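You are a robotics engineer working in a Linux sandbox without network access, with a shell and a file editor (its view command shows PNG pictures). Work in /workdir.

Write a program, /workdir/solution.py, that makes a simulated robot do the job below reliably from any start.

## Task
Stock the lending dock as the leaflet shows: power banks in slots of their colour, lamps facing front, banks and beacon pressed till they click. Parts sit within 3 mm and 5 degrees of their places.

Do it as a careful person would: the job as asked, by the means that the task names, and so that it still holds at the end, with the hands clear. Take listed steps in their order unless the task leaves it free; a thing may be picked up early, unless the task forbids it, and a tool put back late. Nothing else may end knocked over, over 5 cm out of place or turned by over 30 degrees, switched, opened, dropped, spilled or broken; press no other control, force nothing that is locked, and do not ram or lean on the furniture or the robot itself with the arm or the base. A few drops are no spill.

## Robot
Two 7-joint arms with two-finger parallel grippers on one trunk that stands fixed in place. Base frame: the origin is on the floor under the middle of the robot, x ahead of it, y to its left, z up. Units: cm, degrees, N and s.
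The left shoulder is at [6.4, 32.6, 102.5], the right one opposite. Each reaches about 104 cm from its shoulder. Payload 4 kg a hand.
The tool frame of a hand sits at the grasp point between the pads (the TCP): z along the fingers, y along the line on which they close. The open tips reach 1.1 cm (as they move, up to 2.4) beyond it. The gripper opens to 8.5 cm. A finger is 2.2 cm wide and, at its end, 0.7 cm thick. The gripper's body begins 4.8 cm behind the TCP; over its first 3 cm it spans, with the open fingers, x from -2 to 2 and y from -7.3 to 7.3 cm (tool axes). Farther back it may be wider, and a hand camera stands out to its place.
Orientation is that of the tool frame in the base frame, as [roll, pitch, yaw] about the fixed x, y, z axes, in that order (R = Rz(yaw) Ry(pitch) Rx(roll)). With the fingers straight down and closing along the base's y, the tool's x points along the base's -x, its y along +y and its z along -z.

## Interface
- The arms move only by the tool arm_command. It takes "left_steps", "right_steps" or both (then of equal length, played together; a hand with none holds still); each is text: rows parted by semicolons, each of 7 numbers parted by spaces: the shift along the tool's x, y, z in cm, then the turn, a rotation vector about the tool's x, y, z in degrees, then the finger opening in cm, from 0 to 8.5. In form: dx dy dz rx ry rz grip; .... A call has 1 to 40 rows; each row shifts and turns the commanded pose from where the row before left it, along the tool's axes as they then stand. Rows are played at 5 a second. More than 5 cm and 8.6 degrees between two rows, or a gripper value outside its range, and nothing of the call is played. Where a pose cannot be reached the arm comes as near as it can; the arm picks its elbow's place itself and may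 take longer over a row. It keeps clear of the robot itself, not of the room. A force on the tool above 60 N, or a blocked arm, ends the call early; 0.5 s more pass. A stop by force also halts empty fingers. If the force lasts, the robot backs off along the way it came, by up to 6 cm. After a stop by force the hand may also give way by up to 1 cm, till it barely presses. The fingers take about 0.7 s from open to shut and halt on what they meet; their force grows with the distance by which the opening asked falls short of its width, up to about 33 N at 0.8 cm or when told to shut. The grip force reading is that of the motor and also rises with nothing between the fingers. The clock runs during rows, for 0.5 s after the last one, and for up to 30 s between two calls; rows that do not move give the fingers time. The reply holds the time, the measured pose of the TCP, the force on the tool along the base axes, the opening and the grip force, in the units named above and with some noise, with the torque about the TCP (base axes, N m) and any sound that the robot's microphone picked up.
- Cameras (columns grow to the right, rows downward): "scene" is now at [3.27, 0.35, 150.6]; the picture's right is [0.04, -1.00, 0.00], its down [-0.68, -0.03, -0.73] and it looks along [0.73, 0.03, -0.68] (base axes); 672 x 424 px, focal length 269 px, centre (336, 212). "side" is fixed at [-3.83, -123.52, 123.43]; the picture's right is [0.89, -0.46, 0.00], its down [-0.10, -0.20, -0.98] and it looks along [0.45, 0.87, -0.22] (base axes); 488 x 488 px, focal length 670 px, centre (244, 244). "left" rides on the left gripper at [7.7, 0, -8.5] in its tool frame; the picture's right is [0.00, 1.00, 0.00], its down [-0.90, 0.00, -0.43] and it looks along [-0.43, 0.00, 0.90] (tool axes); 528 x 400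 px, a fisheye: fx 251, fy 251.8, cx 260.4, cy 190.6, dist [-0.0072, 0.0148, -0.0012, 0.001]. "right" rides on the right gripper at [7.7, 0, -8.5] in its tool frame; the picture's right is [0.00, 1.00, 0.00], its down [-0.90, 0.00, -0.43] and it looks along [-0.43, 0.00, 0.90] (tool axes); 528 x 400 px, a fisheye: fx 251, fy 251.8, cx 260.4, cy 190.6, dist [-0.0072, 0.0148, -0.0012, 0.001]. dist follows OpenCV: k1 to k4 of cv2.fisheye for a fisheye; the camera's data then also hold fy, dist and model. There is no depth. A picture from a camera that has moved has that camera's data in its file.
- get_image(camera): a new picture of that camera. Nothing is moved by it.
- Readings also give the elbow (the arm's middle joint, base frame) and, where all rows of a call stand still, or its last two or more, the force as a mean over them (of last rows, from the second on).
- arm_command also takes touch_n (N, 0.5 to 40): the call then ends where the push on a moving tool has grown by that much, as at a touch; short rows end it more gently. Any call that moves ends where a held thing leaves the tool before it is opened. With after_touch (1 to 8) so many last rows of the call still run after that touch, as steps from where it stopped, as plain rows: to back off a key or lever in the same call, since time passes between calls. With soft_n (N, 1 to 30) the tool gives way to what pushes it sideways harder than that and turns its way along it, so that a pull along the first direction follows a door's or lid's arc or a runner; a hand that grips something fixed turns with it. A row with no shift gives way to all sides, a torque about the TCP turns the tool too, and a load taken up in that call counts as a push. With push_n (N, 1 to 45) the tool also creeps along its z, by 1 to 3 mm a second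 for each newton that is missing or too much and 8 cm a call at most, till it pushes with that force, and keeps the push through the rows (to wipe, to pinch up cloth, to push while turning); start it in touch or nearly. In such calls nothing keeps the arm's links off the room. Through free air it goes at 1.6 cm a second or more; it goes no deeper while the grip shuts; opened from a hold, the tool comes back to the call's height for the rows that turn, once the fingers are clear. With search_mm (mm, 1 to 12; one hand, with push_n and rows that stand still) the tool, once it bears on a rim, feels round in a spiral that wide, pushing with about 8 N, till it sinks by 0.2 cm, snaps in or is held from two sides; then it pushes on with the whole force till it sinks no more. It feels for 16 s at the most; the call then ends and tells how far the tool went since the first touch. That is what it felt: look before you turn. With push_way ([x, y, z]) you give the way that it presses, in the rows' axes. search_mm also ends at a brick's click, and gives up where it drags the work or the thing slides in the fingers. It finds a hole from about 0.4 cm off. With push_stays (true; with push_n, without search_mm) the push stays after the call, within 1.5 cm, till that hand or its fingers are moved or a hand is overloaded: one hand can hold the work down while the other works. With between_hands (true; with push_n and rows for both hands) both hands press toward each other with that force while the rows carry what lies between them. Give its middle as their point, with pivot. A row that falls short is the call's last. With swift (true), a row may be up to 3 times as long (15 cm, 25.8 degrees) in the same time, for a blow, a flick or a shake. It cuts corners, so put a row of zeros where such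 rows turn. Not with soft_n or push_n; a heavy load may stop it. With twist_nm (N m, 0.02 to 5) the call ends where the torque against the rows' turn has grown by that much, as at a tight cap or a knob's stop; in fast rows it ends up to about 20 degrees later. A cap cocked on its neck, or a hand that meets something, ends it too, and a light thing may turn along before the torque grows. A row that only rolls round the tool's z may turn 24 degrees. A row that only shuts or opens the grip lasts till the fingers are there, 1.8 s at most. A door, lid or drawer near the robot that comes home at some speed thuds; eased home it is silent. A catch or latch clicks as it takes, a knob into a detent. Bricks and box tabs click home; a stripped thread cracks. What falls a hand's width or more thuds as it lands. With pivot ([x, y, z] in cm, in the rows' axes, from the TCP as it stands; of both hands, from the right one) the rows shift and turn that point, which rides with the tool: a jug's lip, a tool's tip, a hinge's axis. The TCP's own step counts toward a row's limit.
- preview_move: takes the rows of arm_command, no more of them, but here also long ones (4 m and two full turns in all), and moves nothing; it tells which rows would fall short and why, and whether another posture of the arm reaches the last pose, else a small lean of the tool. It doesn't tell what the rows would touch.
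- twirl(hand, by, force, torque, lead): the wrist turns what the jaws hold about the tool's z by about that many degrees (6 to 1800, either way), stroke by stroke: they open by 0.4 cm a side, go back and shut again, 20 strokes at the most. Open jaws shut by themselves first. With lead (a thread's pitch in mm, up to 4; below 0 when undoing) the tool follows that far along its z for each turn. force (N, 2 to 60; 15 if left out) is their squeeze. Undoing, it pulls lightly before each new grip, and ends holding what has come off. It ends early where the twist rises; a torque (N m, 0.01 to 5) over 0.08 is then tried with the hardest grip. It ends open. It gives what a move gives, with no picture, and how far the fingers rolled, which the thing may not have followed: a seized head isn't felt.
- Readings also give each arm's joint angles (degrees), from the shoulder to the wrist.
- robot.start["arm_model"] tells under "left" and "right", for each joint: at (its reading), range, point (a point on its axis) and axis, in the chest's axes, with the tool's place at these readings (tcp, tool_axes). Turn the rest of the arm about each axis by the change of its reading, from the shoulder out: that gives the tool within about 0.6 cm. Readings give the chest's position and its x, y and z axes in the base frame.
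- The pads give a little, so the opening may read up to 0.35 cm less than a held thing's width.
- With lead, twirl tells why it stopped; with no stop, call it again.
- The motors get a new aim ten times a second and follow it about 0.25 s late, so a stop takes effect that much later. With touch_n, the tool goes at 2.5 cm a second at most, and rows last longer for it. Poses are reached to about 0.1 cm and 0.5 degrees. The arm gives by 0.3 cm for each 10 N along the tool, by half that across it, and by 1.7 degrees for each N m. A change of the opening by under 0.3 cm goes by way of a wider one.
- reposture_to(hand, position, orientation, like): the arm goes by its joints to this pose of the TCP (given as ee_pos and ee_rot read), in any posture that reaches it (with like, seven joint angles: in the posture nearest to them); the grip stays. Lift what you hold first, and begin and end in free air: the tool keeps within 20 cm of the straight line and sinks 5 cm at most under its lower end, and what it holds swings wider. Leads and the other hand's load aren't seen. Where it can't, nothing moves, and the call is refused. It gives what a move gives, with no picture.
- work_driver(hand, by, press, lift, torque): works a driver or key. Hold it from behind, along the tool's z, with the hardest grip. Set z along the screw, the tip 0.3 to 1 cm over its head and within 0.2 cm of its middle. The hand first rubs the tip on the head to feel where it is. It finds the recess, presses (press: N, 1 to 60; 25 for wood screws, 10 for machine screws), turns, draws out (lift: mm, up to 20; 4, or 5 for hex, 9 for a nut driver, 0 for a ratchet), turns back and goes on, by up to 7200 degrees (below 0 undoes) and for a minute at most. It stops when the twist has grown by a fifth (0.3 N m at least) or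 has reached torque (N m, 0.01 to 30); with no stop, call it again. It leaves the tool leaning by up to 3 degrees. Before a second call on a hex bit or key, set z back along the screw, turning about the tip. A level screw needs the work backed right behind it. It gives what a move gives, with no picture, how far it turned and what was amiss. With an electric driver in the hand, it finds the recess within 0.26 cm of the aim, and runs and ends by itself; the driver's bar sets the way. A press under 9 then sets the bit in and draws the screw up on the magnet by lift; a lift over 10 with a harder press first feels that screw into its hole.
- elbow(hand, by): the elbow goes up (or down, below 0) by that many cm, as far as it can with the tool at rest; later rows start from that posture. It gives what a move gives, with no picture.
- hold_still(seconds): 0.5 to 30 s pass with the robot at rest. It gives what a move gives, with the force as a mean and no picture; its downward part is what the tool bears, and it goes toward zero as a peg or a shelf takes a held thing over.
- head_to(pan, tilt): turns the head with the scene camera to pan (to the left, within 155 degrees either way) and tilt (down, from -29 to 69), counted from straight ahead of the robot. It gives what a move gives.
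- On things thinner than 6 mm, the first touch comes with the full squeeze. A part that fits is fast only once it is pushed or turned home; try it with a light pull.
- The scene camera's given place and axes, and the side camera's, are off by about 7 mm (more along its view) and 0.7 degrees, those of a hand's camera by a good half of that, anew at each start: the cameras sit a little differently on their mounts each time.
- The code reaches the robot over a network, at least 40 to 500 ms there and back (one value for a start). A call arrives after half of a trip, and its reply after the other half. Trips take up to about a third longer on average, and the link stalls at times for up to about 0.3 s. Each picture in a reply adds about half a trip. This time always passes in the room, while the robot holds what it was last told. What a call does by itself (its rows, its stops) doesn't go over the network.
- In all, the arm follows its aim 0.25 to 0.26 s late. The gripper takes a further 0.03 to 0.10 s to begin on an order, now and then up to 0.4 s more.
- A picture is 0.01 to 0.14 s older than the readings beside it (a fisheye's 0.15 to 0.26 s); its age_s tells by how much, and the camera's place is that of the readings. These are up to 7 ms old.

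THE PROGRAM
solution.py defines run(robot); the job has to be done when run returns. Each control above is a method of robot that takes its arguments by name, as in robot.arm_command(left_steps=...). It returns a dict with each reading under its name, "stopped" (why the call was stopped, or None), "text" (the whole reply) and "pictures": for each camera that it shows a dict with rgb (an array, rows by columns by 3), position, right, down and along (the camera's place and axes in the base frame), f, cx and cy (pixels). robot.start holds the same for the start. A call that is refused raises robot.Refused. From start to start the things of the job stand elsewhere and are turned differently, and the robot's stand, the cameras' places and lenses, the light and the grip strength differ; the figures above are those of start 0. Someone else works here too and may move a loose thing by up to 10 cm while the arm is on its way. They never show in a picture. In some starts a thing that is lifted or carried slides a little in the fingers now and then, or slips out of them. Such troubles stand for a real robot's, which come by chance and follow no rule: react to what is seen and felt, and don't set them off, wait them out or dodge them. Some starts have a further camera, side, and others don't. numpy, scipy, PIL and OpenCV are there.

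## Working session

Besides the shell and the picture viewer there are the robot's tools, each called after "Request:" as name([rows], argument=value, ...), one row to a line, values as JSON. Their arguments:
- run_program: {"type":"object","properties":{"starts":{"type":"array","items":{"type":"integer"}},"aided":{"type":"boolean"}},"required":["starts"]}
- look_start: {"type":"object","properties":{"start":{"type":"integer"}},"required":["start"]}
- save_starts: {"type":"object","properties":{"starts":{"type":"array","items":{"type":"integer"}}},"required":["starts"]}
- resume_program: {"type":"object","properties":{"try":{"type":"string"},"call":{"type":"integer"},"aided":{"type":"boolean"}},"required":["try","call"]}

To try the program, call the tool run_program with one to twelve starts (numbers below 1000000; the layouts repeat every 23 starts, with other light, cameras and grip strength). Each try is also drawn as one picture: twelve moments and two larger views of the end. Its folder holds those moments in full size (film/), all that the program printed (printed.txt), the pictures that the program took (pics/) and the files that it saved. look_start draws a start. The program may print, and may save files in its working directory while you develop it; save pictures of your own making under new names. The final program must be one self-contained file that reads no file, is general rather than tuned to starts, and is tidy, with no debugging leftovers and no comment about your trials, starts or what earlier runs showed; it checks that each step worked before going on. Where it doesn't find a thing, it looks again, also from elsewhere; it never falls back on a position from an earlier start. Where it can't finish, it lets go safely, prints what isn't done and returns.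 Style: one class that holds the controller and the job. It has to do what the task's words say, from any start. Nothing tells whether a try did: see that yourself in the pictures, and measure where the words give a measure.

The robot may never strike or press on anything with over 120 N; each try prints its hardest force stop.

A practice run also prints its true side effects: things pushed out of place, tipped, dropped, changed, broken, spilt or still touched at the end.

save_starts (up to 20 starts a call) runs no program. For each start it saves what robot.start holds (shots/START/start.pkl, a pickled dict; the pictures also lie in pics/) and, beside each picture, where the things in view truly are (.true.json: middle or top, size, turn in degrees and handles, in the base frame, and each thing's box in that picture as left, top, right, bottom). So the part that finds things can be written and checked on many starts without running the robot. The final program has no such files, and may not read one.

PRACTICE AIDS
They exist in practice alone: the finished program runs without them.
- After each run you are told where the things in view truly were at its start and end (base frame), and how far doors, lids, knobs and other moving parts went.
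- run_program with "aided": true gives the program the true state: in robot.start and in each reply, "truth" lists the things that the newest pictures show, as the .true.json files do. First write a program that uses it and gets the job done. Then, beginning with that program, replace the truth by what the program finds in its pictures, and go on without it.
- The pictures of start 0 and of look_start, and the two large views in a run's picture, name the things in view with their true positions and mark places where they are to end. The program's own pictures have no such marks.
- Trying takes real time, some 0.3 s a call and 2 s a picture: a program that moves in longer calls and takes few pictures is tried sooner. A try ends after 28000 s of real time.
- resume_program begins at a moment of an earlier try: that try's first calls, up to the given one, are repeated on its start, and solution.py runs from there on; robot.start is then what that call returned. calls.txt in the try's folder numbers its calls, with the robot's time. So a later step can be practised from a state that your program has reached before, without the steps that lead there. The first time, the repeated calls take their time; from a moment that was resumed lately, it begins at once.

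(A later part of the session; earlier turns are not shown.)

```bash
                part.facing += [marked(part, pose @ flip, view) for flip in FLIPS]
        best = part.facing.argmax()
        part.facing, part.pose = part.facing[np.arange(len(FLIPS)) ^ best], part.pose @ FLIPS[best]
        if part.grasp is not None:
            part.grasp = FLIPS[best] @ part.grasp
        return best > 0

    def take_stock(self, views):
        """Search for all loose things that have not been found yet or are not where they were."""
        loose = [self.leaflet, *self.racks, *[part for part in self.parts[::-1] if not part.seated]]
        for thing in loose:
            if thing.pose is not None and self.agreement(thing, self.staged(views, thing)) < .25:
                thing.pose = None
        for thing in loose:
            if thing.pose is None:
                self.search(thing, views)

    def survey(self):
        """Find the dock, calibrate the cameras on its coloured frames, and find all the rest."""
        for pan, tilt in ((0, 50), (25, 50), (-25, 50), (0, 35)):
            self.read(self.robot.head_to(pan=pan, tilt=tilt))
            overview = self.look('scene')
            self.search(self.dock, [overview])
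            if self.dock.pose is not None:
                break
        else:
            raise RuntimeError('the dock is not to be seen')
        self.search(self.leaflet, [overview])
        rough, views = self.dock.pose, []
        for hand in HANDS:
            for y, side, distance, heading in TOUR:
                target = placed(rough, np.array([(-2, y * HANDS[hand], 3.5)]))[0]
                mirror = np.array([1, HANDS[hand], 1])
                views.append(self.look_at(hand, target, side * mirror, distance, heading * mirror))
            self.park(hand)
        staged = [with_scenery(view, []) for view in views]
        pose = climb(self.dock, rough[None], staged[::3], np.array([1, 1, .5, 0, 0, 2]))
        pose, mounts, share = fit(self.dock, pose, staged, (1, 1, 1, .01, .01, 2), tuple(HANDS), (10, 6, 3, 2))
        if share < .4:
            raise RuntimeError('the slots of the dock are not to be made out')
        self.mounts = {**mounts, 'scene': inv(overview.pose) @ pose @ inv(rough) @ overview.pose}
        for view in (overview, *views):
            view.pose = view.pose @ self.mounts[view.camera]
        self.dock.pose, self.leaflet.pose = pose, None
        self.table.pose[2, 3] = pose[2, 3] - self.dock.stands + self.table.stands
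        self.take_stock([overview, *views])
        for first, second in itertools.combinations(range(len(SEATS)), 2):
            one, other = self.parts[first], self.parts[second]
            if one.name == other.name and one.pose is not None and other.pose is not None:
                if (one.pose[1, 3] > other.pose[1, 3]) != (SEATS[first][1][1] > SEATS[second][1][1]):
                    self.parts[first], self.parts[second] = other, one

    def find_again(self, part):
        """Look for a part from the head, then close up where it seems to be or was last, then all round the dock."""
        spots = [] if part.pose is None else [part.pose[:3, 3]]
        spots += list(placed(self.dock.pose, np.array([(6, 20, 0), (6, -20, 0), (-20, 20, 0), (-20, -20, 0)])))
        overview = self.look('scene')
        self.search(part, [overview])
        for _ in range(len(spots) + 2):
            if part.pose is None and not spots:
                break
            spot = spots.pop(0) if part.pose is None else part.pose[:3, 3]
            spot = np.append(spot[:2], min(spot[2], self.table_height() + 8))
            hand = 'left' if spot[1] > 0 else 'right'
            views = [overview] + [self.look_at(hand, spot, side, 25) for side in ((-.7, 0, 1), (.2, .7, 1), (.2, -.7, 1))]
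            self.park(hand)
            part.pose = None
            self.take_stock(views)
            if part.pose is not None and norm(part.pose[:2, 3] - spot[:2]) < 8:
                return
        part.pose = None

    def confirm(self, part, view):
        """Refine a resting part's pose on a close picture of it."""
        views = self.staged([view], part)
        spread = (.5, .5, .1, .3, .3, 3) if part.pose[2, 2] > .995 else (.15, .15, .15, 1, 1, 1)
        pose, _, share = fit(part, part.pose, views, spread)
        if share < .45:
            raise RuntimeError('it is not where it should be')
        part.pose = pose
        if self.tell_facing(part, views):
            raise RuntimeError('it faces the other way')

    def measure_hold(self, hand, views):
        """Measure how the part sits in the fingers; gives how far it has slid and the share of its outline found."""
        part, tool = self.held[hand], self.tool(hand)
        views, results = self.staged(views, part), []
        for sideways, down in [(0, 0), *itertools.product((0, -.8, .8), (0, .7, 1.4, 2.1, -.7))]:
            start = shifted(part.pose, tool[:3, 0] * sideways + tool[:3, 2] * down)
            spread = (.5, .1, .5, .1, 3, .1) if results else (.1, .1, .1, .1, .4, .1)
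            pose, _, share = fit(part, start, views, spread, reaches=(10, 5, 3, 2) if results else (4, 2), pivot=tool)
            results.append((share - .06 * bool(results), pose))
            if share > .85:
                break
        share, pose = max(results, key=lambda result: result[0])
        slid = apart(part.pose, pose)[0]
        if share > .3:
            part.pose, part.grasp = pose, inv(pose) @ tool
            self.tell_facing(part, views)
        return slid, share

    # ------------------------------------------------------------ choosing grasps

    def seat_poses(self, part):
        """The poses in which a part counts as seated, with a cost; the round beacon may be turned if need be."""
        turns = range(0, 360, 30) if part.name == 'beacon' else [0]
        return [(self.seat(part) @ frame(R=turn('z', by)), 40 * (by > 0) + 20 * (by % 90 > 0)) for by in turns]

    def reach_costs(self, hand, tools):
        return self.strain(hand, tools) + self.strain(hand, shifted(tools, 11 * UP)) + .5 * angle(tools[:, :3, 2], -UP)

    def access_costs(self, tools, widths, spare, things, least):
        """A cost for how narrowly the opened hand gets to these grasps and away from them."""
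        shapes = {width: hand_boxes(width, spare) for width in set(widths)}
        boxes = np.array([shapes[width] for width in widths])
        gaps = [clearance(drawn_back(tools, distance), boxes, things) for distance in (0, 2, 4.5, HOVER)]
        return crowding(np.min(gaps, 0), least, least + .25)

    def seating(self, hand, part, grasps, widths, costs, surcharge=lambda some: 0):
        """The cheapest of the grasps with which the hand can seat the part: total cost, index and the seat's pose."""
        things, options = self.things(part), []
        glance = angle(placed(grasps, HAND_CAMERA[None])[:, 0] + 5 * UP, UP)
        for seat, extra in self.seat_poses(part):
            tools = seat @ grasps
            quick = costs + extra + self.reach_costs(hand, tools) + .6 * np.maximum(0, 20 - glance)
            if not options or quick.min() < min(option[0] for option in options):
                options.append((*cheapest(quick, lambda some: surcharge(some) + self.access_costs(
                    tools[some], widths[some], RELEASE, things, .1)), seat))
        return min(options, key=lambda option: option[0])

    def passing_costs(self, giving, taking, width_given, width_taken):
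        """A cost for how narrowly one hand's grasps, in the part's frame, leave room for the other hand's grasp."""
        shapes = {width: hand_boxes(width, SPARE) for width in {*width_given, width_taken}}
        boxes, taker = np.array([shapes[width] for width in width_given]), shapes[width_taken]
        gaps = [clearance(backed_off(giving, one), boxes, [Record(pose=backed_off(taking, other), boxes=taker)])
                for one, other in ((0, 0), (0, 4), (0, 10), (4, 0), (10, 0))]
        return crowding(np.min(gaps, 0), 1, 3)

    def plan_pick(self, part):
        """The hand, grasp and width for picking a part up: to seat it at once, or else to pass it to the other hand."""
        grasps, widths, costs = grasps_of(part)
        tools, things, plans = part.pose @ grasps, self.things(part), []

        def access(some):
            return self.access_costs(tools[some], widths[some], SPARE, things, .08)

        picking = {hand: costs + self.reach_costs(hand, tools) - 10 * HANDS[hand] * np.tanh(part.pose[1, 3] / 30) + 10
                   for hand in HANDS}
        for hand in HANDS:
            plans.append((*self.seating(hand, part, grasps, widths, picking[hand], access)[:2], hand))
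        for hand in HANDS if min(plans)[0] > PASSING else ():
            cost, taken, _ = self.seating(OTHER[hand], part, grasps, widths, costs)
            total = picking[hand] + cost + PASSING
            plans.append((*cheapest(total, lambda some: access(some) + self.passing_costs(
                grasps[some], grasps[taken], widths[some], widths[taken])), hand))
        cost, best, hand = min(plans)
        if cost >= IMPOSSIBLE:
            raise RuntimeError('no hand can get hold of it')
        return hand, grasps[best], widths[best]

    def plan_passing(self, giver, part):
        """The other hand's grasp and its width, and the part's pose in the air at which the two hands meet."""
        taker = OTHER[giver]
        grasps, widths, costs = grasps_of(part)
        cost, best, _ = self.seating(taker, part, grasps, widths, costs, lambda some: self.passing_costs(
            grasps[some], part.grasp, widths[some], part.width))
        places = [(self.dock.pose[0, 3] + x, y, self.table_height() + z) for x in (-18, -8) for y in (-8, 8) for z in (22, 30)]
        meetings = frame(np.array(places)[:, None], self.orientations[:4000]).reshape(-1, 4, 4)
        tools = {giver: meetings @ part.grasp, taker: meetings @ grasps[best]}
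        costs = sum(self.strain(hand, tools[hand]) + self.strain(hand, backed_off(tools[hand], 12))
                    + .3 * angle(tools[hand][:, :3, 2], np.array([.4, -HANDS[hand], -1])) for hand in HANDS)
        things = self.things(part)
        total, meeting = cheapest(costs, lambda some: sum(
            crowding(clearance(backed_off(tools[hand][some], back), hand_boxes(WIDE_OPEN), things), 3, 6)
            for hand in HANDS for back in (0, 12)))
        if cost + total >= IMPOSSIBLE:
            raise RuntimeError('the hands find no way to pass it')
        return grasps[best], widths[best], meetings[meeting]

    # ------------------------------------------------------------ handling a part

    def close_on(self, hand, part, grasp, width):
        """Bring the open fingers round the part, feeling for anything in the way, and shut them."""
        goal = part.pose @ grasp
        start = self.aim[hand]
        if self.move(hand, goal, 2, touch_n=6):
            self.settle(hand, goal, .1)
        elif apart(self.tool(hand), goal)[0] < .5:
            self.move(hand, shifted(self.aim[hand], .3 * unit(start[:3, 3] - goal[:3, 3])))
        else:
            self.move(hand, start)
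            raise RuntimeError('the fingers met something on the way to it')
        self.fingers(hand, 0)
        if abs(self.now[hand + '_opening'] - width) > min(.6, .7 * width):
            self.fingers(hand, width + 2 * SPARE)
            self.move(hand, start)
            raise RuntimeError('the fingers did not get it')
        part.grasp, part.width, self.held = grasp, width, {hand: part}

    def pick(self, part):
        hand, grasp, width = self.plan_pick(part)
        self.park(OTHER[hand])
        self.grip[hand] = min(WIDE_OPEN, width + 2 * SPARE)
        self.travel(hand, drawn_back(part.pose @ grasp, HOVER))
        self.confirm(part, self.look(hand))
        self.move(hand, drawn_back(part.pose @ grasp, HOVER / 2 + 1))
        self.close_on(hand, part, grasp, width)
        if not self.move(hand, shifted(self.aim[hand], 4 * UP), 1.5, touch_n=20):
            raise RuntimeError('it does not come free')
        return hand

    def pass_over(self, giver, part):
        taker = OTHER[giver]
        grasp, width, meeting = self.plan_passing(giver, part)
        self.park(taker)
        self.travel(giver, meeting @ part.grasp)
        self.grip[taker] = min(WIDE_OPEN, width + 2.5)
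        self.travel(taker, backed_off(meeting @ grasp, 12))
        self.move(taker, backed_off(meeting @ grasp, 8))
        self.measure_hold(giver, [self.look(hand) for hand in HANDS])
        if apart(part.pose, meeting)[1] > 45:
            self.move(taker, backed_off(meeting @ grasp, 12))
            return giver
        self.move(taker, backed_off(part.pose @ grasp, 6))
        given = part.width
        self.close_on(taker, part, grasp, width)
        self.fingers(giver, given + 2 * SPARE)
        self.move(giver, backed_off(self.aim[giver], 12))
        self.park(giver)
        return taker

    def line_up(self, hand, part, seat, thorough):
        """Hold the part over its seat, and measure it and the dock in the same pictures. Gives the seat's pose."""
        before = self.dock.pose
        self.travel(hand, shifted(seat, (self.depth(part) + 2.2) * UP) @ part.grasp)
        views = [self.look(hand)]
        pose, _, share = fit(self.dock, before, self.staged(views, self.dock), (.15, .15, .1, .01, .01, .2), reaches=(5, 3, 2))
        if share > .3:
            self.dock.pose = pose
        slid, share = self.measure_hold(hand, views) if part.marks and not thorough else (np.inf, 0)
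        if slid > .3 or share < .6:
            side = (-1, .35 * HANDS[OTHER[hand]], .5) if part.name == 'sign' else (-.5, HANDS[OTHER[hand]], .5)
            views.append(self.look_at(OTHER[hand], part.pose[:3, 3], side, 28))
            self.read(self.robot.hold_still(seconds=.5))
            self.check_hold(hand)
            self.measure_hold(hand, [self.look(hand), views[1]])
        return self.dock.pose @ inv(before) @ seat

    def depth(self, part):
        """How deep a seated part reaches into the dock."""
        return self.dock.pose[2, 3] + self.dock.stands - self.seat(part)[2, 3] + np.max(part.boxes[:, 1, 2] - part.boxes[:, 0, 2])

    def insert(self, hand, part, seat):
        """Feel the part into its seat and press it home; if that fails, draw it out again and give false."""
        home, depth = seat @ part.grasp, self.depth(part)
        above = shifted(home, (depth + .4) * UP)

        def height():
            return part.pose[2, 3] - seat[2, 3]

        self.clicked = False
        if self.move(hand, above, 2, touch_n=5):
            self.settle(hand, above, .05)
        else:
            return False
        if not self.move(hand, shifted(self.aim[hand], -UP), .4, touch_n=5) and height() > depth - .3:
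            down = (-self.aim[hand][2, :3]).tolist()
            self.play(hand, [self.aim[hand]] * 2, push_n=10, search_mm=6, push_way=down)
        if height() < depth - .3 and not self.clicked:
            self.move(hand, shifted(self.aim[hand], -(height() + .9) * UP), .7, touch_n=8 if part.name == 'sign' else 25)
        if self.clicked or part.name == 'sign' and height() < .3:
            return True
        self.move(hand, shifted(self.aim[hand], .3 * UP))
        return not self.move(hand, shifted(self.aim[hand], (depth + 1.5 - height()) * UP), 1, touch_n=12) and height() < .3

    def release(self, hand, spare):
        self.held.pop(hand, None)
        if self.grip[hand] == 0:
            self.fingers(hand, self.now[hand + '_opening'] + 2 * spare)
            self.move(hand, drawn_back(self.aim[hand], HOVER), 2)

    def set_down(self, hand):
        """Lower what the hand holds onto a free spot of the table."""
        part = self.held[hand]
        part.width = self.now[hand + '_opening']
        low = np.concatenate([placed(part.pose, corners(block)) for block in part.boxes])[:, 2].min()
        spots = np.mgrid[-26:-10:4, -32:33:4, 0:1].reshape(3, -1).T + self.dock.pose[:3, 3] * (1, 1, 0)
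        tools = frame(spots + (self.table_height() + 4 + self.aim[hand][2, 3] - low) * UP, self.aim[hand][:3, :3])
        gap = self.room(hand, tools, self.things(part, self.table) + [self.hand(OTHER[hand])])
        self.travel(hand, tools[np.argmin(self.strain(hand, tools) + crowding(gap, 1, 8))])
        self.move(hand, shifted(self.aim[hand], -8 * UP), 1, touch_n=4)

    def free_hands(self):
        """Put down whatever is held, and park both hands."""
        for hand in HANDS:
            if hand in self.held and self.now[hand + '_opening'] > .15:
                with contextlib.suppress(RuntimeError, self.robot.Refused):
                    self.set_down(hand)
            self.release(hand, SPARE)
        for hand in HANDS:
            self.park(hand)

    def bring(self, part):
        """Take one part from where it is to its seat."""
        hand = self.pick(part)
        for attempt in range(5):
            cost, _, seat = self.seating(hand, part, part.grasp[None], np.array([part.width]), np.zeros(1))
            if cost > 2 * PASSING:
                hand = self.pass_over(hand, part)
                continue
            seat = self.line_up(hand, part, seat, attempt > 0)
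            if apart(part.pose, seat)[1] < 30 and self.insert(hand, part, seat):
                break
        else:
            raise RuntimeError('it does not go into its seat')
        self.release(hand, RELEASE)
        part.pose, part.grasp = seat, None
        self.confirm(part, self.look(hand))
        if apart(part.pose, seat)[0] > .6:
            raise RuntimeError('it did not stay in its seat')
        part.pose, part.seated = seat, True

    # ------------------------------------------------------------ the job

    def stock(self, part):
        """Seat a part, looking for it anew after each mishap."""
        for attempt in range(5):
            try:
                if attempt or part.pose is None:
                    self.free_hands()
                    self.find_again(part)
                if part.pose is None:
                    raise RuntimeError('it is not to be seen')
                return self.bring(part)
            except (RuntimeError, self.robot.Refused) as mishap:
                print(f'{part.name}: {mishap}')

    def run(self):
        try:
            for hand in HANDS:
                self.unwind(hand)
            self.survey()
            for part in self.parts:
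                self.stock(part)
        except (RuntimeError, self.robot.Refused) as mishap:
            print(f'Stopped: {mishap}')
        with contextlib.suppress(RuntimeError, self.robot.Refused):
            self.free_hands()
        undone = [part.name for part in self.parts if not part.seated]
        print('Not in the dock: ' + ', '.join(undone) if undone else 'The dock is stocked.')


def run(robot):
    DockStocker(robot).run()
E
python3 - <<'E'
s=open('/workdir/w/p1_vision.py').read()
s=s.replace("import itertools\n","import contextlib\nimport itertools\nimport re\n")
s=s.replace("WIDE_OPEN = 8.5\n","""WIDE_OPEN = 8.5
SPARE = .75      # room beside each finger on the way to a part
RELEASE = .35    # the same when letting go in the dock
HOVER = 7        # how far off a grasp the hand stops to look
PASSING = 200    # the cost of passing a part from hand to hand
""")
s=s.replace("CLEAR_SIGHT = unit(np.array([-.25, 0, 1]))\n","""CLEAR_SIGHT = unit(np.array([-.25, 0, 1]))
# The left hand's survey: how far left of the dock it looks, from which side and distance, and the camera's side.
TOUR = [(18, (-.9, 0, 1), 30, (-1, 0, 0)), (-14, (-.9, .2, 1), 32, (-1, 0, 0)), (0, (-.3, -.2, 1), 22, (0, -1, 0)),
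        (8, (.25, 0, 1), 26, (1, 0, 0)), (-3, (-.1, .6, 1), 24, (0, 1, 0))]
""")
s=s.replace("def fit(thing, pose, views, spread, pivot=None, cameras=(), reaches=(8, 5, 3, 2)):","def fit(thing, pose, views, spread, cameras=(), reaches=(8, 5, 3, 2), pivot=None):")
s=s.replace("def marked(thing, pose, views):","def marked(thing, pose, view):").replace("for view, (middle, half) in itertools.product(views, thing.marks):","for middle, half in thing.marks:").replace("How strongly the pictures show","How strongly a picture shows").replace("below zero, they don't","below zero, it doesn't")
open('/workdir/w/p1_vision.py','w').write(s)
E
cat > w/p3_dev.py <<'E'


# ================================================================ DEVELOPMENT ONLY
import pickle, time, traceback
np.set_printoptions(suppress=True, linewidth=220, precision=2)
_LOG = open('log.txt', 'w')
_TN = {'sign': 'dock sign', 'beacon': 'ready beacon', 'dock': 'lending dock'}
_print = print
def log(*a): _LOG.write(' '.join(map(str, a)) + '\n'); _LOG.flush()
def print(*a): log('PRINT', *a); _print(*a)
def P6(T): return None if T is None else np.round([*T[:3, 3], *to_rotvec(T[:3, :3])], 2)
class Spy:
    def __init__(s, r): s.r = r; s.start = r.start; s.Refused = r.Refused; s.n = 0; s.truth = []; s.job = None; s.calls = 0
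    def __getattr__(s, name):
        def call(**kw):
            s.calls += 1
            try: r = getattr(s.r, name)(**kw)
            except s.Refused as e: log('   REFUSED', name, e); raise
            if name == 'get_image':
                s.n += 1; s.truth = r.get('truth', [])
                if KEEP: pickle.dump((r, s.job.now), open(f'shot_{s.n:03d}.pkl', 'wb'))
                log(f'   pic {s.n} call {s.calls}', kw['camera'])
            elif name == 'preview_move':
                if any('short' in k for k in r): log('   PREVIEW', r['text'][:400])
            else:
                odd = [l[:90] for l in r['text'].split('\n') if not l.startswith(('left_', 'right_', 'chest', 'head ', 'clock', 'stops so', 'left joints', 'right joints'))]
                h = kw.get('hand') or ('left' if 'left_steps' in kw else 'right')
                if odd: log('   !', s.calls, r['clock'], h, odd, r[h + '_ee_pos'], r[h + '_wrist_force'], r[h + '_opening'])
            return r
        return call
def _err(job, part):
    c = [t for t in job.robot.truth if _TN.get(part.name, part.name + ' power') in t['name']]
    if not c or part.pose is None: return ''
    t = min(c, key=lambda t: norm(t['centre'] - part.pose[:3, 3]))
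    return f"err {np.round(part.pose[:3, 3] - t['centre'], 2)} yaw {wrap(np.degrees(np.arctan2(-part.pose[0, 1], part.pose[1, 1])) - t['yaw'] - 90):.1f} tilt {angle(part.pose[:3, 2], UP):.1f}/{t['tilt']}"
def _wrap(name, after):
    f = getattr(DockStocker, name)
    def g(self, *a, **k):
        t = time.process_time(); r = f(self, *a, **k); m = after(self, r, *a)
        if m is not None: log(f"{self.now['clock']:6.1f} {name}({time.process_time() - t:.1f}s)", m)
        return r
    setattr(DockStocker, name, g)
_fit = fit
def fit(*a, **k):
    r = _fit(*a, **k); fit.share = round(r[2], 2); return r
_wrap('search', lambda s, r, t, v: f'{t.name} {P6(t.pose)} {np.round(t.facing)} {_err(s, t)}')
_wrap('survey', lambda s, r: f"dock {P6(s.dock.pose)} mounts {[P6(m) for m in s.mounts.values()]}")
_wrap('plan_pick', lambda s, r, p: f'{p.name} {r[0]} at {r[1][:3, 3]} z {r[1][:3, 2]} cam {r[1][:3, 0]} w {r[2]}')
_wrap('plan_passing', lambda s, r, h, p: f'at {r[0][:3, 3]} z {r[0][:3, 2]} cam {r[0][:3, 0]} w {r[1]} meet {P6(r[2])}')
_wrap('confirm', lambda s, r, p, v: f'{p.name} {fit.share} {np.round(p.facing)} {_err(s, p)}')
_wrap('measure_hold', lambda s, r, h, v: f'{len(v)} views slid {r[0]:.2f} share {r[1]:.2f} G {s.held[h].grasp[:3, 3]} {np.round(s.held[h].facing)} {_err(s, s.held[h])}')
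_wrap('line_up', lambda s, r, h, p, *a: f'dock {P6(s.dock.pose)}')
_wrap('insert', lambda s, r, h, p, seat: f"{r} click {s.clicked} off {np.round(p.pose[:3, 3] - seat[:3, 3], 2)} F {s.now[h + '_wrist_force']}")
_wrap('unwind', lambda s, r, h: f"{h} {s.now[h + '_joint angles']}")
_wrap('travel', lambda s, r, h, g: f"{h} {np.round(g[:3, 3])} z {g[:3, 2]} j {np.round(s.now[h + '_joint angles']).astype(int)} model {np.round(s.posture(h, g)[1:])} off {np.round(apart(s.tool(h), g), 1)}" if VERBOSE else None)
def run(robot):
    spy = Spy(robot); job = spy.job = DockStocker(spy)
    try: job.run()
    except Exception: log(traceback.format_exc()); raise
    log('END', job.now['clock'], 'cpu', time.process_time())
E
cat > w/build.sh <<'E'
#!/bin/bash
# usage: build.sh [final | 'python settings' [extra file]]
cd /workdir
if [ "$1" = final ]; then cat w/p1_vision.py w/p2_job.py > solution.py; else
( cat w/p1_vision.py w/p2_job.py w/p3_dev.py; echo "KEEP=False; VERBOSE=False"; echo "$1"; [ -n "$2" ] && cat $2 ) > solution.py; fi
python3 -c "import ast;ast.parse(open('solution.py').read())" && wc -l solution.py
E
chmod +x w/build.sh; w/build.sh "KEEP=True; VERBOSE=True"
cat > w/t5.py <<'E'
import sys,time,pickle; sys.path.insert(0,'/workdir/w')
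exec(open('/workdir/w/p1_vision.py').read()); exec(open('/workdir/w/p2_job.py').read())
from layouts import layout
np.set_printoptions(suppress=True,linewidth=200,precision=2)
def world(s):
    job=DockStocker(Record(start=pickle.load(open(f'/workdir/shots/{s}/start.pkl','rb'))))
    d,items,th=layout(s); job.dock.pose=frame((*d,77.5)); TN={'sign':'dock sign','beacon':'ready beacon'}
    pose=lambda t:frame(t['centre'],turn('z',t['yaw']+90))
    for n,p in enumerate(job.parts):
        c=[t for t in items if TN.get(p.name,p.name+' power') in t['name']]
        p.pose=pose((min if n in (0,1,3) else max)(c,key=lambda t:t['centre'][1]))
    job.racks[0].pose=job.parts[7].pose@frame((-8.7,0,-4.7)); job.racks[1].pose=job.parts[6].pose@frame((8.8,0,-2.9))
    for t in th:
        if 'leaflet' in t['name']: job.leaflet.pose=pose(t)@frame((-9.7,0,78-t['centre'][2])) if abs(t['yaw']+90)<45 else None
    return job
if __name__=='__main__':
  for s in eval(sys.argv[1]):
    job=world(s); o=[]; t0=time.time()
    for p in job.parts:
        try:
            h,G,w=job.plan_pick(p); c=job.seating(h,p,G[None],np.array([w]),np.zeros(1))
            o.append(f"{h[0]}{w:g}:{angle(G[:3,2],-UP):.0f},{G[2,3]:.1f},{c[0]:.0f}")
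        except RuntimeError as e: o.append('FAIL')
        p.pose=job.seat(p)
    print(s,*o,job.leaflet.pose is not None,round(time.time()-t0))
E
python3 w/t5.py "[0,6,14,18,21]"
```

```text
1150 solution.py
0 r6:5,3.5,3 r6:10,4.0,18 l1.7:0,4.6,0 r6:15,2.8,10 l1.7:0,4.6,0 l1.7:0,4.6,0 r2.5:10,1.8,6 l0.6:10,1.1,27 False 3
6 r1.7:0,4.6,7 r6:5,4.1,14 l6:15,4.0,18 r6:0,2.8,0 l6:15,4.0,21 l6:10,4.0,15 r2.5:10,1.8,6 l0.6:60,1.2,52 False 2
14 r6:0,2.8,0 r6:5,4.1,13 l6:5,4.1,13 r6:15,2.8,8 l6:5,4.1,13 l1.7:0,4.6,0 r2.5:5,1.8,3 r0.6:25,0.4,20 False 3
18 r6:15,2.8,8 l6:20,4.5,20 l1.7:0,4.6,7 r6:10,2.8,5 l1.7:0,4.6,0 l1.7:0,4.6,0 l2.5:25,2.2,13 l0.6:40,0.7,47 False 3
21 r6:0,2.8,2 r6:5,4.1,14 l6:15,4.0,18 r6:10,2.8,6 l6:15,4.0,21 l6:10,4.0,15 r2.5:10,1.8,6 l0.6:60,1.2,52 False 3
```

```bash
cd /workdir/w && wc -l p1_vision.py p2_job.py p3_dev.py && cat p1_vision.py
```

```text
  448 p1_vision.py
  640 p2_job.py
   60 p3_dev.py
 1148 total
"""Stock the lending dock: six power banks, the ready beacon and the sign, in the leaflet's order.

Units are cm, degrees and N. Poses are 4 x 4 matrices in the base frame. A thing's own frame sits
at its middle, with x toward its back, y along its width and z up.
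"""
import contextlib
import itertools
import re
from types import SimpleNamespace as Record

import cv2
import numpy as np
from numpy.linalg import inv
from scipy.spatial import ConvexHull
from scipy.spatial.transform import Rotation

HANDS = {'left': 1, 'right': -1}
OTHER = {'left': 'right', 'right': 'left'}
UP = np.array([0., 0., 1.])
DOWN = np.diag([-1., 1., -1.])
IMPOSSIBLE = 1000


# ---------------------------------------------------------------- geometry

def turn(axes, degrees):
    return Rotation.from_euler(axes, degrees, degrees=True).as_matrix()


def to_rotvec(R):
    return Rotation.from_matrix(R).as_rotvec(degrees=True)


def from_rotvec(v):
    return Rotation.from_rotvec(v, degrees=True).as_matrix()


def frame(place=(0, 0, 0), R=np.eye(3)):
    T = np.zeros(np.broadcast_shapes(np.shape(place)[:-1], R.shape[:-2]) + (4, 4))
    T[..., :3, :3], T[..., :3, 3], T[..., 3, 3] = R, place, 1
    return T


def nudge(change):
    """The pose of a shift and a rotation vector, six numbers in all."""
    return frame(change[..., :3], from_rotvec(change[..., 3:]))


def shifted(T, by):
    return frame(T[..., :3, 3] + by, T[..., :3, :3])


def rotated(T, vectors):
    return vectors @ np.swapaxes(T[..., :3, :3], -1, -2).copy()


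def placed(T, points):
    return rotated(T, points) + T[..., None, :3, 3]


def apart(A, B):
    """Distance and angle between two poses."""
    return norm(A[:3, 3] - B[:3, 3]), norm(to_rotvec(A[:3, :3].T @ B[:3, :3]))


def dot(a, b):
    return np.einsum('...i,...i', a, b)


def norm(v):
    return np.sqrt(dot(v, v))


def unit(v):
    return v / (norm(v)[..., None] + 1e-9)


def angle(a, b):
    return np.degrees(np.arccos(np.clip(dot(unit(a), unit(b)), -1, 1)))


def wrap(degrees):
    return (degrees + 180) % 360 - 180


def ramp(value, zero, one):
    return np.clip((value - zero) / (one - zero), 0, 1)


def box(middle, size):
    return np.array([middle, np.multiply(size, .5)], float)


def corners(block):
    return block[0] + block[1] * list(itertools.product((-1, 1), repeat=3))


def clearance(poses, boxes, things):
    """For each pose of a body made of boxes: its gap to the things, along the best separating axis."""
    own = np.swapaxes(poses[:, :3, :3], 1, 2)
    middles = placed(poses, boxes[..., 0, :])
    least = np.full(len(poses), np.inf)
    for thing in things:
        theirs = np.broadcast_to(thing.pose[:3, :3].T, own.shape)
        crossed = unit(np.cross(own[:, :, None], theirs[:, None])).reshape(-1, 9, 3)
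        axes = np.concatenate([own, theirs, crossed], 1).transpose(0, 2, 1)
        reach = boxes[..., 1, :] @ abs(own @ axes)
        for middle, half in thing.boxes:
            gaps = abs((middles - placed(thing.pose, middle)) @ axes) - reach - (half @ abs(theirs @ axes))[:, None]
            least = np.minimum(least, gaps.max(2).min(1))
    return least


# ---------------------------------------------------------------- the things of the job

TABLE_HEIGHT = 74.
# Name and place in the dock's frame, in the leaflet's order: back row, front row, beacon, sign.
SEATS = [('teal', (.2, -8, 3.3)), ('red', (.2, 0, 3.3)), ('yellow', (.2, 8, 3.3)),
         ('yellow', (-5.2, -8, 3.3)), ('teal', (-5.2, 0, 3.3)), ('red', (-5.2, 8, 3.3)),
         ('beacon', (5.8, -9.5, 4.8)), ('sign', (6, 2, 6.7))]
FLIPS = frame(R=np.array([np.eye(3), turn('z', 180), turn('x', 180), turn('y', 180)]))
PART_COLOURS = ('red', 'yellow', 'teal', 'green', 'purple')
# Hue, its spread, and the saturations from which the colour is possible and sure.
HUES = {'red': (0, 17, .2, .45), 'yellow': (48, 11, .25, .55), 'teal': (183, 17, .2, .4), 'green': (128, 32, .15, .35),
        'purple': (300, 40, .12, .28), 'wood': (29, 11, .15, .3), 'table': (217, 15, .08, .18)}


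def patch(colour, points, count=160, crisp=True):
    """A convex piece of one colour, with probes spread over its surface; a crisp one has edges to measure by."""
    hull = ConvexHull(points)
    triangles = points[hull.simplices]
    areas = norm(np.cross(triangles[:, 1] - triangles[:, 0], triangles[:, 2] - triangles[:, 0]))
    steps = (np.arange(count) + .5) / count
    which = np.searchsorted(np.cumsum(areas) / areas.sum(), steps)
    u, v = np.sqrt(steps * count * .755 % 1), steps * count * .57 % 1
    probes = np.einsum('kn,nkd->nd', [1 - u, u * v, u * (1 - v)], triangles[which])
    return Record(colour=colour, points=points, crisp=crisp, probes=probes, normals=hull.equations[which, :3],
                  area=hull.area / count)


def rings(profile):
    return np.array([(r * np.cos(a), r * np.sin(a), z) for z, r in profile for a in np.arange(16) * np.pi / 8])


def make(name):
    """The model of a thing.

    It has solid boxes, coloured patches, the height of its middle over the table when it stands, and for a
    part the holds (closing axis, width, points to pinch) and the marks that tell its front and its top.
    """
    holds, marks = [], []
    if name == 'table':
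        stands, boxes, patches = -5, [box((0, 0, 0), (300, 300, 10))], []
    elif name == 'dock':
        stands, boxes = 3.5, [box((0, 0, 0), (17, 26, 7))]
        label = box((-8.5, 0, 0), (.02, 24, 5.2))
        patches = [patch('white', corners(boxes[0]), 400, False), patch('purple', corners(label), 100, False)]
        patches += [patch(colour, corners(box((x, y, 3.5), (3.19, 7.44, .02))), 60) for colour, (x, y, _) in SEATS[:6]]
    elif name == 'rack':
        stands, boxes = 1.6, [box((0, 0, 0), (23, 9.6, 3.2))]
        patches = [patch('wood', corners(boxes[0]), 300)]
    elif name == 'leaflet':
        stands, boxes = 4, [box((9.7, 0, 2.25 * k - 1.75), (19.4 - 3.2 * k, 42, 4.5 * k + 4.5)) for k in range(6)]
        foot = corners(box((1.4, 0, 0), (.02, 42, 8.5))) @ turn('y', 20).T
        around = [box((-2, 0, -3.9), (4, 48, .02)), box((2, 23, -3.9), (4, 4, .02)), box((2, -23, -3.9), (4, 4, .02))]
        patches = [patch('white', foot, crisp=False)] + [patch('table', corners(strip), 60, False) for strip in around]
    elif name == 'sign':
        stands, boxes = 6.3, [box((0, 0, 1.15), (.6, 12, 7.7)), box((0, 0, -3.85), (.6, 6, 2.3))]
        patches = [patch('purple', corners(boxes[0]), 240), patch('purple', corners(boxes[1]), 40)]
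        holds = [(0, .6, list(itertools.product([0], (-4.8, -2.4, 0, 2.4, 4.8), (4, 1, -1.5)))), (1, 6, [(0, 0, -4.3)])]
    elif name == 'beacon':
        stands, boxes = 4.5, [box((0, 0, .7), (2.5, 2.5, 4)), box((0, 0, -2), (1, 1, 1.4))]
        patches = [patch('green', rings([(-.6, 1.25), (1.8, 1.13), (2.35, .9), (2.7, .4)])),
                   patch('black', rings([(-1.3, 1.3), (-.6, 1.3)]), 100, False)]
        patches[1].normals[:, 2] = 0
        holds = [(1, 2.5, [(0, 0, 1.4), (0, 0, .6)])]
    else:
        stands, boxes = 6.2, [box((0, 0, 0), (1.7, 6, 10.8))]
        rounded = [corners(box((0, 0, 0), 2 * boxes[0][1] - .24 * (1 - axis))) for axis in np.eye(3)]
        patches = [patch(name, np.concatenate(rounded), 260)]
        holds = [(1, 6, [(0, 0, z) for z in (4.2, 2, 0, -2, -4.2)]), (0, 1.7, [(0, 0, z) for z in (4.2, 0, -3.5)])]
        marks = [box((-.85, 0, 3.85), (0, 4.8, 1.7)), box((0, 0, 5.4), (.8, 2, 0))]
    return Record(name=name, stands=stands, boxes=np.array(boxes), patches=patches, holds=holds, marks=marks,
                  pose=None, facing=np.zeros(len(FLIPS)), grasp=None, seated=False)


# ---------------------------------------------------------------- the hand

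WIDE_OPEN = 8.5
SPARE = .75      # room beside each finger on the way to a part
RELEASE = .35    # the same when letting go in the dock
HOVER = 7        # how far off a grasp the hand stops to look
PASSING = 200    # the cost of passing a part from hand to hand
HAND_CAMERA = np.array([7.7, 0, -8.5])
CLEAR_SIGHT = unit(np.array([-.25, 0, 1]))
# The left hand's survey: how far left of the dock it looks, from which side and distance, and the camera's side.
TOUR = [(18, (-.9, 0, 1), 30, (-1, 0, 0)), (-14, (-.9, .2, 1), 32, (-1, 0, 0)), (0, (-.3, -.2, 1), 22, (0, -1, 0)),
        (8, (.25, 0, 1), 26, (1, 0, 0)), (-3, (-.1, .6, 1), 24, (0, 1, 0))]


def finger_tip(opening):
    """How far the finger tips reach beyond the TCP; they swing on links."""
    return np.sqrt(5.72 ** 2 - (opening / 2 - .45) ** 2) - 3.2


def hand_boxes(opening, spare=0):
    """The hand in its tool frame (fingers, palm, wrist, camera), with the fingers `spare` farther out each."""
    tip, half = finger_tip(opening), opening / 2 + spare
    links = ((2.2, .75, 0, 1.5), (2.2, 1.4, 1.5, 2.25), (3.9, 3.1, 3.75, 3))
    fingers = [box((0, side * (half + thick / 2), tip - start - long / 2), (wide, thick, long))
               for side in (1, -1) for wide, thick, start, long in links]
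    return np.array(fingers + [box((0, 0, -7.4), (4, 13 + .2 * opening, 5.2)), box((0, 0, -22), (9, 9, 28)),
                               box((7.5, 0, -11), (7, 11, 6))])


def grasps_of(part):
    """Every way to pinch a part: the tool's poses in the part's frame, the widths, and a cost for a poor hold."""
    tilts = np.arange(-180, 180, 5.)[:, None]
    pad = np.mgrid[-1:1.1:.5, 0:1, -3.65:0:.2].reshape(3, -1).T
    families = []
    for axis, width, points in part.holds:
        spins = turn('z', [[90], [-90]] if axis == 0 else [[0], [180]]) @ DOWN
        turns = (turn('xy'[axis], tilts)[:, None] @ spins).reshape(-1, 3, 3)
        depths = frame(np.outer((-.4, -.15, .15, .4, .7, 1.1, 1.6, 2.1) - finger_tip(width), UP))
        poses = (frame(np.array(points)[:, None], turns)[:, :, None] @ depths).reshape(-1, 4, 4)
        poses = poses[clearance(poses, hand_boxes(width, .5), [Record(pose=np.eye(4), boxes=part.boxes)]) > .25]
        touch = placed(poses, pad + finger_tip(width) * UP)
        area = .09 * np.any([(abs(touch - middle) < half).all(2) for middle, half in part.boxes], 0).sum(1)
        costs = 50 / (area + .5) + 2 * norm(poses[:, :2, 3]) + (12 if width < 2 and part.marks else 0)
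        families.append((poses[area > .4], np.full(np.sum(area > .4), width), costs[area > .4]))
    return map(np.concatenate, zip(*families))


def drawn_back(tools, distance):
    """The tool moved off a grasp as steeply upward as it can go with the part still between its fingers."""
    closing = tools[..., :3, 1]
    return shifted(tools, distance * unit(UP - closing[..., 2:] * closing - .002 * tools[..., :3, 2]))


def backed_off(tools, distance):
    return tools @ frame(-distance * UP)


def crowding(gap, least, ample):
    """A cost for a gap to other things: none if it is ample, prohibitive if it is below the least."""
    return IMPOSSIBLE * (gap < least) + 25 * ramp(gap, ample, least)


def cheapest(costs, surcharge):
    """The least total cost and its index; the slow surcharge is worked out only for those that may win."""
    best = (np.inf, 0)
    order = np.argsort(costs)
    for batch in np.array_split(order, len(order) // 150 + 1):
        if costs[batch[0]] >= min(best[0], IMPOSSIBLE):
            break
        totals = costs[batch] + surcharge(batch)
        best = min(best, (totals.min(), batch[totals.argmin()]))
    return best


# ---------------------------------------------------------------- pictures

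def colour_maps(rgb):
    """For each colour, how well every pixel of a white-balanced picture shows it, from 0 to 1."""
    hue, saturation, value = cv2.split(cv2.cvtColor(cv2.GaussianBlur(rgb, (0, 0), .6), cv2.COLOR_RGB2HSV))
    lit = ramp(saturation * value, .02, .05)
    maps = {name: ramp(abs(wrap(hue - middle)), spread + 2, spread - 3) * ramp(saturation, low, high) * lit
            for name, (middle, spread, low, high) in HUES.items()}
    maps['black'] = ramp(value, .35, .25) * ramp(saturation * value, .08, .04)
    maps['white'] = ramp(saturation, .2, .1) * ramp(value, .4, .6)
    return maps


def pixels(view, local):
    """Where points, given in the camera's frame, fall in its picture."""
    if view.dist is None:
        scale = 1 / np.maximum(local[..., 2], 1e-3)
    else:
        radius = np.hypot(local[..., 0], local[..., 1]) + 1e-9
        off = np.arctan2(radius, local[..., 2])
        scale = off * np.polyval([*view.dist[::-1], 1], off * off) / radius
    return local[..., :2] * scale[..., None] * view.focal + view.centre


def rays(view, spots):
    """The directions, in the camera's frame, in which pixels look."""
    flat = (spots - view.centre) / view.focal
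    if view.dist is None:
        return unit(np.concatenate([flat, np.ones_like(flat[..., :1])], -1))
    off = radius = norm(flat)[..., None]
    for _ in range(3):
        off = radius / np.polyval([*view.dist[::-1], 1], off * off)
    return np.concatenate([unit(flat) * np.sin(off), np.cos(off)], -1)


def sample(image, spots):
    """The values of a picture at the nearest pixels; zero outside it."""
    column, row = np.rint(spots[..., 0]).astype(int), np.rint(spots[..., 1]).astype(int)
    height, width = image.shape
    inside = (column >= 0) & (column < width) & (row >= 0) & (row < height)
    return image[row * inside, column * inside] * inside


def outline(piece, local_pose, spacing=.35):
    """Points round a patch's silhouette, in its own frame, and the way along the silhouette at each."""
    local = placed(local_pose, piece.points)
    axis = unit(local.mean(0))
    across = unit(np.cross((.1, 1, 0), axis))
    flat = local @ np.array([across, np.cross(axis, across)]).T / np.maximum(local @ axis, .1)[:, None]
    ring = piece.points[ConvexHull(flat, qhull_options='QJ').vertices]
    sides = np.roll(ring, -1, 0) - ring
    ends = np.cumsum(norm(sides))
    along = np.arange(spacing / 2, ends[-1], spacing)
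    which = np.searchsorted(ends, along)
    ways = unit(sides[which])
    return ring[which] + sides[which] - ways * (ends[which] - along)[:, None], ways


def with_scenery(view, things):
    """The view with what is known to be in it: how far each pixel sees, and which colours are accounted for."""
    height, width = view.rgb.shape[:2]
    ways = rays(view, np.stack(np.meshgrid(np.arange(1, width, 3), np.arange(1, height, 3)), -1))
    depth = np.full(ways.shape[:2], 1e3, np.float32)
    taken = {colour: np.zeros((height, width), np.uint8) for colour in view.colours}
    for thing in things + view.hands:
        eye = inv(thing.pose) @ view.pose
        slopes = 1 / (np.tensordot(eye[:3, :3], ways, (1, 2)) + 1e-9)
        for middle, half in thing.boxes:
            centre, spread = slopes * (middle - eye[:3, 3])[:, None, None], abs(slopes) * half[:, None, None]
            enters, leaves = (centre - spread).max(0), (centre + spread).min(0)
            depth = np.where((enters > 0) & (enters < leaves), np.minimum(depth, enters), depth)
        for piece in thing.patches:
            local = placed(inv(eye), outline(piece, inv(eye), 1)[0])
            if local[:, 2].min() > 1:
                ring = [np.int32(np.rint(pixels(view, local)))]
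                cv2.polylines(cv2.fillPoly(taken[piece.colour], ring, 1), ring, True, 1, 3)
    depth = cv2.resize(cv2.erode(np.float32(depth), np.ones((2, 2))), (width, height), interpolation=cv2.INTER_NEAREST)
    strangers = sum(view.colours[colour] * (1 - taken[colour]) for colour in PART_COLOURS)
    against = np.clip(1 - .7 * strangers, .3, 1) * (.5 + .5 * ramp(view.brightness, .2, .4))
    evidence = {colour: shown * (1 - taken[colour]) - (1 - shown) * against for colour, shown in view.colours.items()}
    return Record(**vars(view), depth=depth * (view.brightness > 0), evidence=evidence)


def support(thing, poses, views, every=1):
    """For each pose: by how many pixels the pictures speak for the thing being there, and how many they show of it."""
    votes, shown = np.zeros(len(poses)), np.zeros(len(poses))
    for view in views:
        local_poses = inv(view.pose) @ poses
        for piece in thing.patches:
            local = placed(local_poses, piece.probes[::every])
            distance, spots = norm(local), pixels(view, local)
            area = np.maximum(0, -dot(rotated(local_poses, piece.normals[::every]), local))
            area *= piece.area * view.focal[0] ** 2 / np.maximum(distance, 5) ** 3
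            area *= (distance < sample(view.depth, spots) + .3)
            votes += dot(area, sample(view.evidence[piece.colour], spots))
            shown += area.sum(1)
    return votes, shown


def climb(thing, poses, views, spread, rounds=14):
    """The best-supported pose near the given ones, by a random search that narrows round by round."""
    random = np.random.default_rng(0)
    votes = support(thing, poses, views)[0]
    for k in range(rounds):
        best = np.argsort(-votes)[:max(3, 48 >> k // 3)]
        poses, votes = poses[best], votes[best]
        tried = poses[:, None] @ nudge(random.normal(size=(200 // len(best), 6)) * spread * .85 ** k)
        tried = np.concatenate([poses[:, None], tried], 1)
        results = support(thing, tried.reshape(-1, 4, 4), views)[0].reshape(len(best), -1)
        poses, votes = tried[np.arange(len(best)), results.argmax(1)], results.max(1)
    return poses[votes.argmax()]


def edges(piece, pose, view, reach):
    """Match a patch's silhouette to colour edges up to `reach` pixels away.

    Gives the matched points, the edges' places and normals in the picture, and the number of points in sight.
    """
    local_pose = inv(view.pose) @ pose
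    points, ways = outline(piece, local_pose)
    local = placed(local_pose, points)
    spots = pixels(view, local)
    normals = unit(pixels(view, placed(local_pose, points + .05 * ways)) - spots)[:, ::-1] * (1, -1)
    in_sight = np.all([norm(local) < sample(view.depth, spots + k * normals) + .8 for k in (-2, 2)], 0)
    offsets = np.arange(-reach - 3, reach + 3.1, .5)
    line = np.float32(spots[:, None] + offsets[:, None] * normals[:, None])
    rgb, shown = (cv2.remap(image, line, None, cv2.INTER_LINEAR) for image in (view.rgb, view.colours[piece.colour]))
    slope = norm(np.roll(rgb, -1, 1) - np.roll(rgb, 1, 1))
    inner, outer = (np.mean([np.roll(shown, side * k, 1) for k in (3, 4, 5)], 0) for side in (1, -1))
    leaving = np.maximum(inner - outer, 0) * (abs(offsets) <= reach)
    peak = (leaving * np.sqrt(slope) * np.exp(-(offsets / reach) ** 2 / 2)).argmax(1)
    weights = slope ** 2 * (abs(offsets - offsets[peak, None]) < 1.6) + 1e-12
    found = spots + normals * (dot(weights, offsets) / weights.sum(1))[:, None]
    good = in_sight & (leaving[np.arange(len(peak)), peak] > .3)
    return points[good], found[good], normals[good], in_sight.sum()


def fit(thing, pose, views, spread, cameras=(), reaches=(8, 5, 3, 2), pivot=None):
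    """Refine a pose on the edges in the views; `spread` is its expected error in the axes of `pivot`.

    The mounts of the named cameras are refined along with it. Gives the pose, the corrections to those mounts,
    and the share of the silhouette that was found where it then belongs.
    """
    pivot = pose if pivot is None else pivot
    scale = np.array([spread] + [(.4, .4, .4, .4, .4, .4)] * len(cameras))
    pieces = [piece for piece in thing.patches if piece.crisp]

    def unpack(x):
        change, *mounts = nudge(x.reshape(-1, 6) * scale)
        return pivot @ change @ inv(pivot) @ pose, dict(zip(cameras, mounts))

    def misses(x):
        moved, mounts = unpack(x)
        return np.concatenate([
            dot(pixels(view, placed(inv(view.pose @ mounts.get(view.camera, np.eye(4))) @ moved, points)) - found, normals)
            for view, points, found, normals in matches])

    x = np.zeros(scale.size)
    for reach in reaches:
        moved, mounts = unpack(x)
        matches, in_sight = [], 0
        for view in views:
            seen_from = Record(**{**vars(view), 'pose': view.pose @ mounts.get(view.camera, np.eye(4))})
            *lists, counts = zip(*(edges(piece, moved, seen_from, reach) for piece in pieces))
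            matches.append((view, *map(np.concatenate, lists)))
            in_sight += sum(counts)
        for _ in range(3):
            miss = misses(x)
            slopes = np.array([misses(x + step) - miss for step in .01 * np.eye(len(x))]) / .01
            weighted = slopes / (1 + (4 * miss / reach) ** 2)
            x = x - np.linalg.solve(weighted @ slopes.T + 2 * np.eye(len(x)), weighted @ miss + 2 * x)
    return *unpack(x), np.sum(abs(misses(x)) < 1.2) / max(in_sight, 15)


def marked(thing, pose, view):
    """How strongly a picture shows a bank's lamps and socket where this pose puts them; below zero, it doesn't."""
    score = 0
    for middle, half in thing.marks:
        local_pose = inv(view.pose) @ pose
        local = placed(local_pose, middle + half * np.random.default_rng(0).uniform(-1, 1, (150, 3)))
        distance, spots = norm(local), pixels(view, local)
        squarely = -rotated(local_pose, np.sign(middle) * (half == 0)) @ unit(local.mean(0))
        in_sight = distance < sample(view.depth, spots) + .3
        width = 2 * half[half > 0].min() * squarely * view.focal[0] / distance.mean()
        if width > 2.5 and in_sight.mean() > .8:
            dark, bright = np.percentile(sample(view.brightness, spots[in_sight]), (4, 96))
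            score += width * (.65 - dark / bright)
    return score
```

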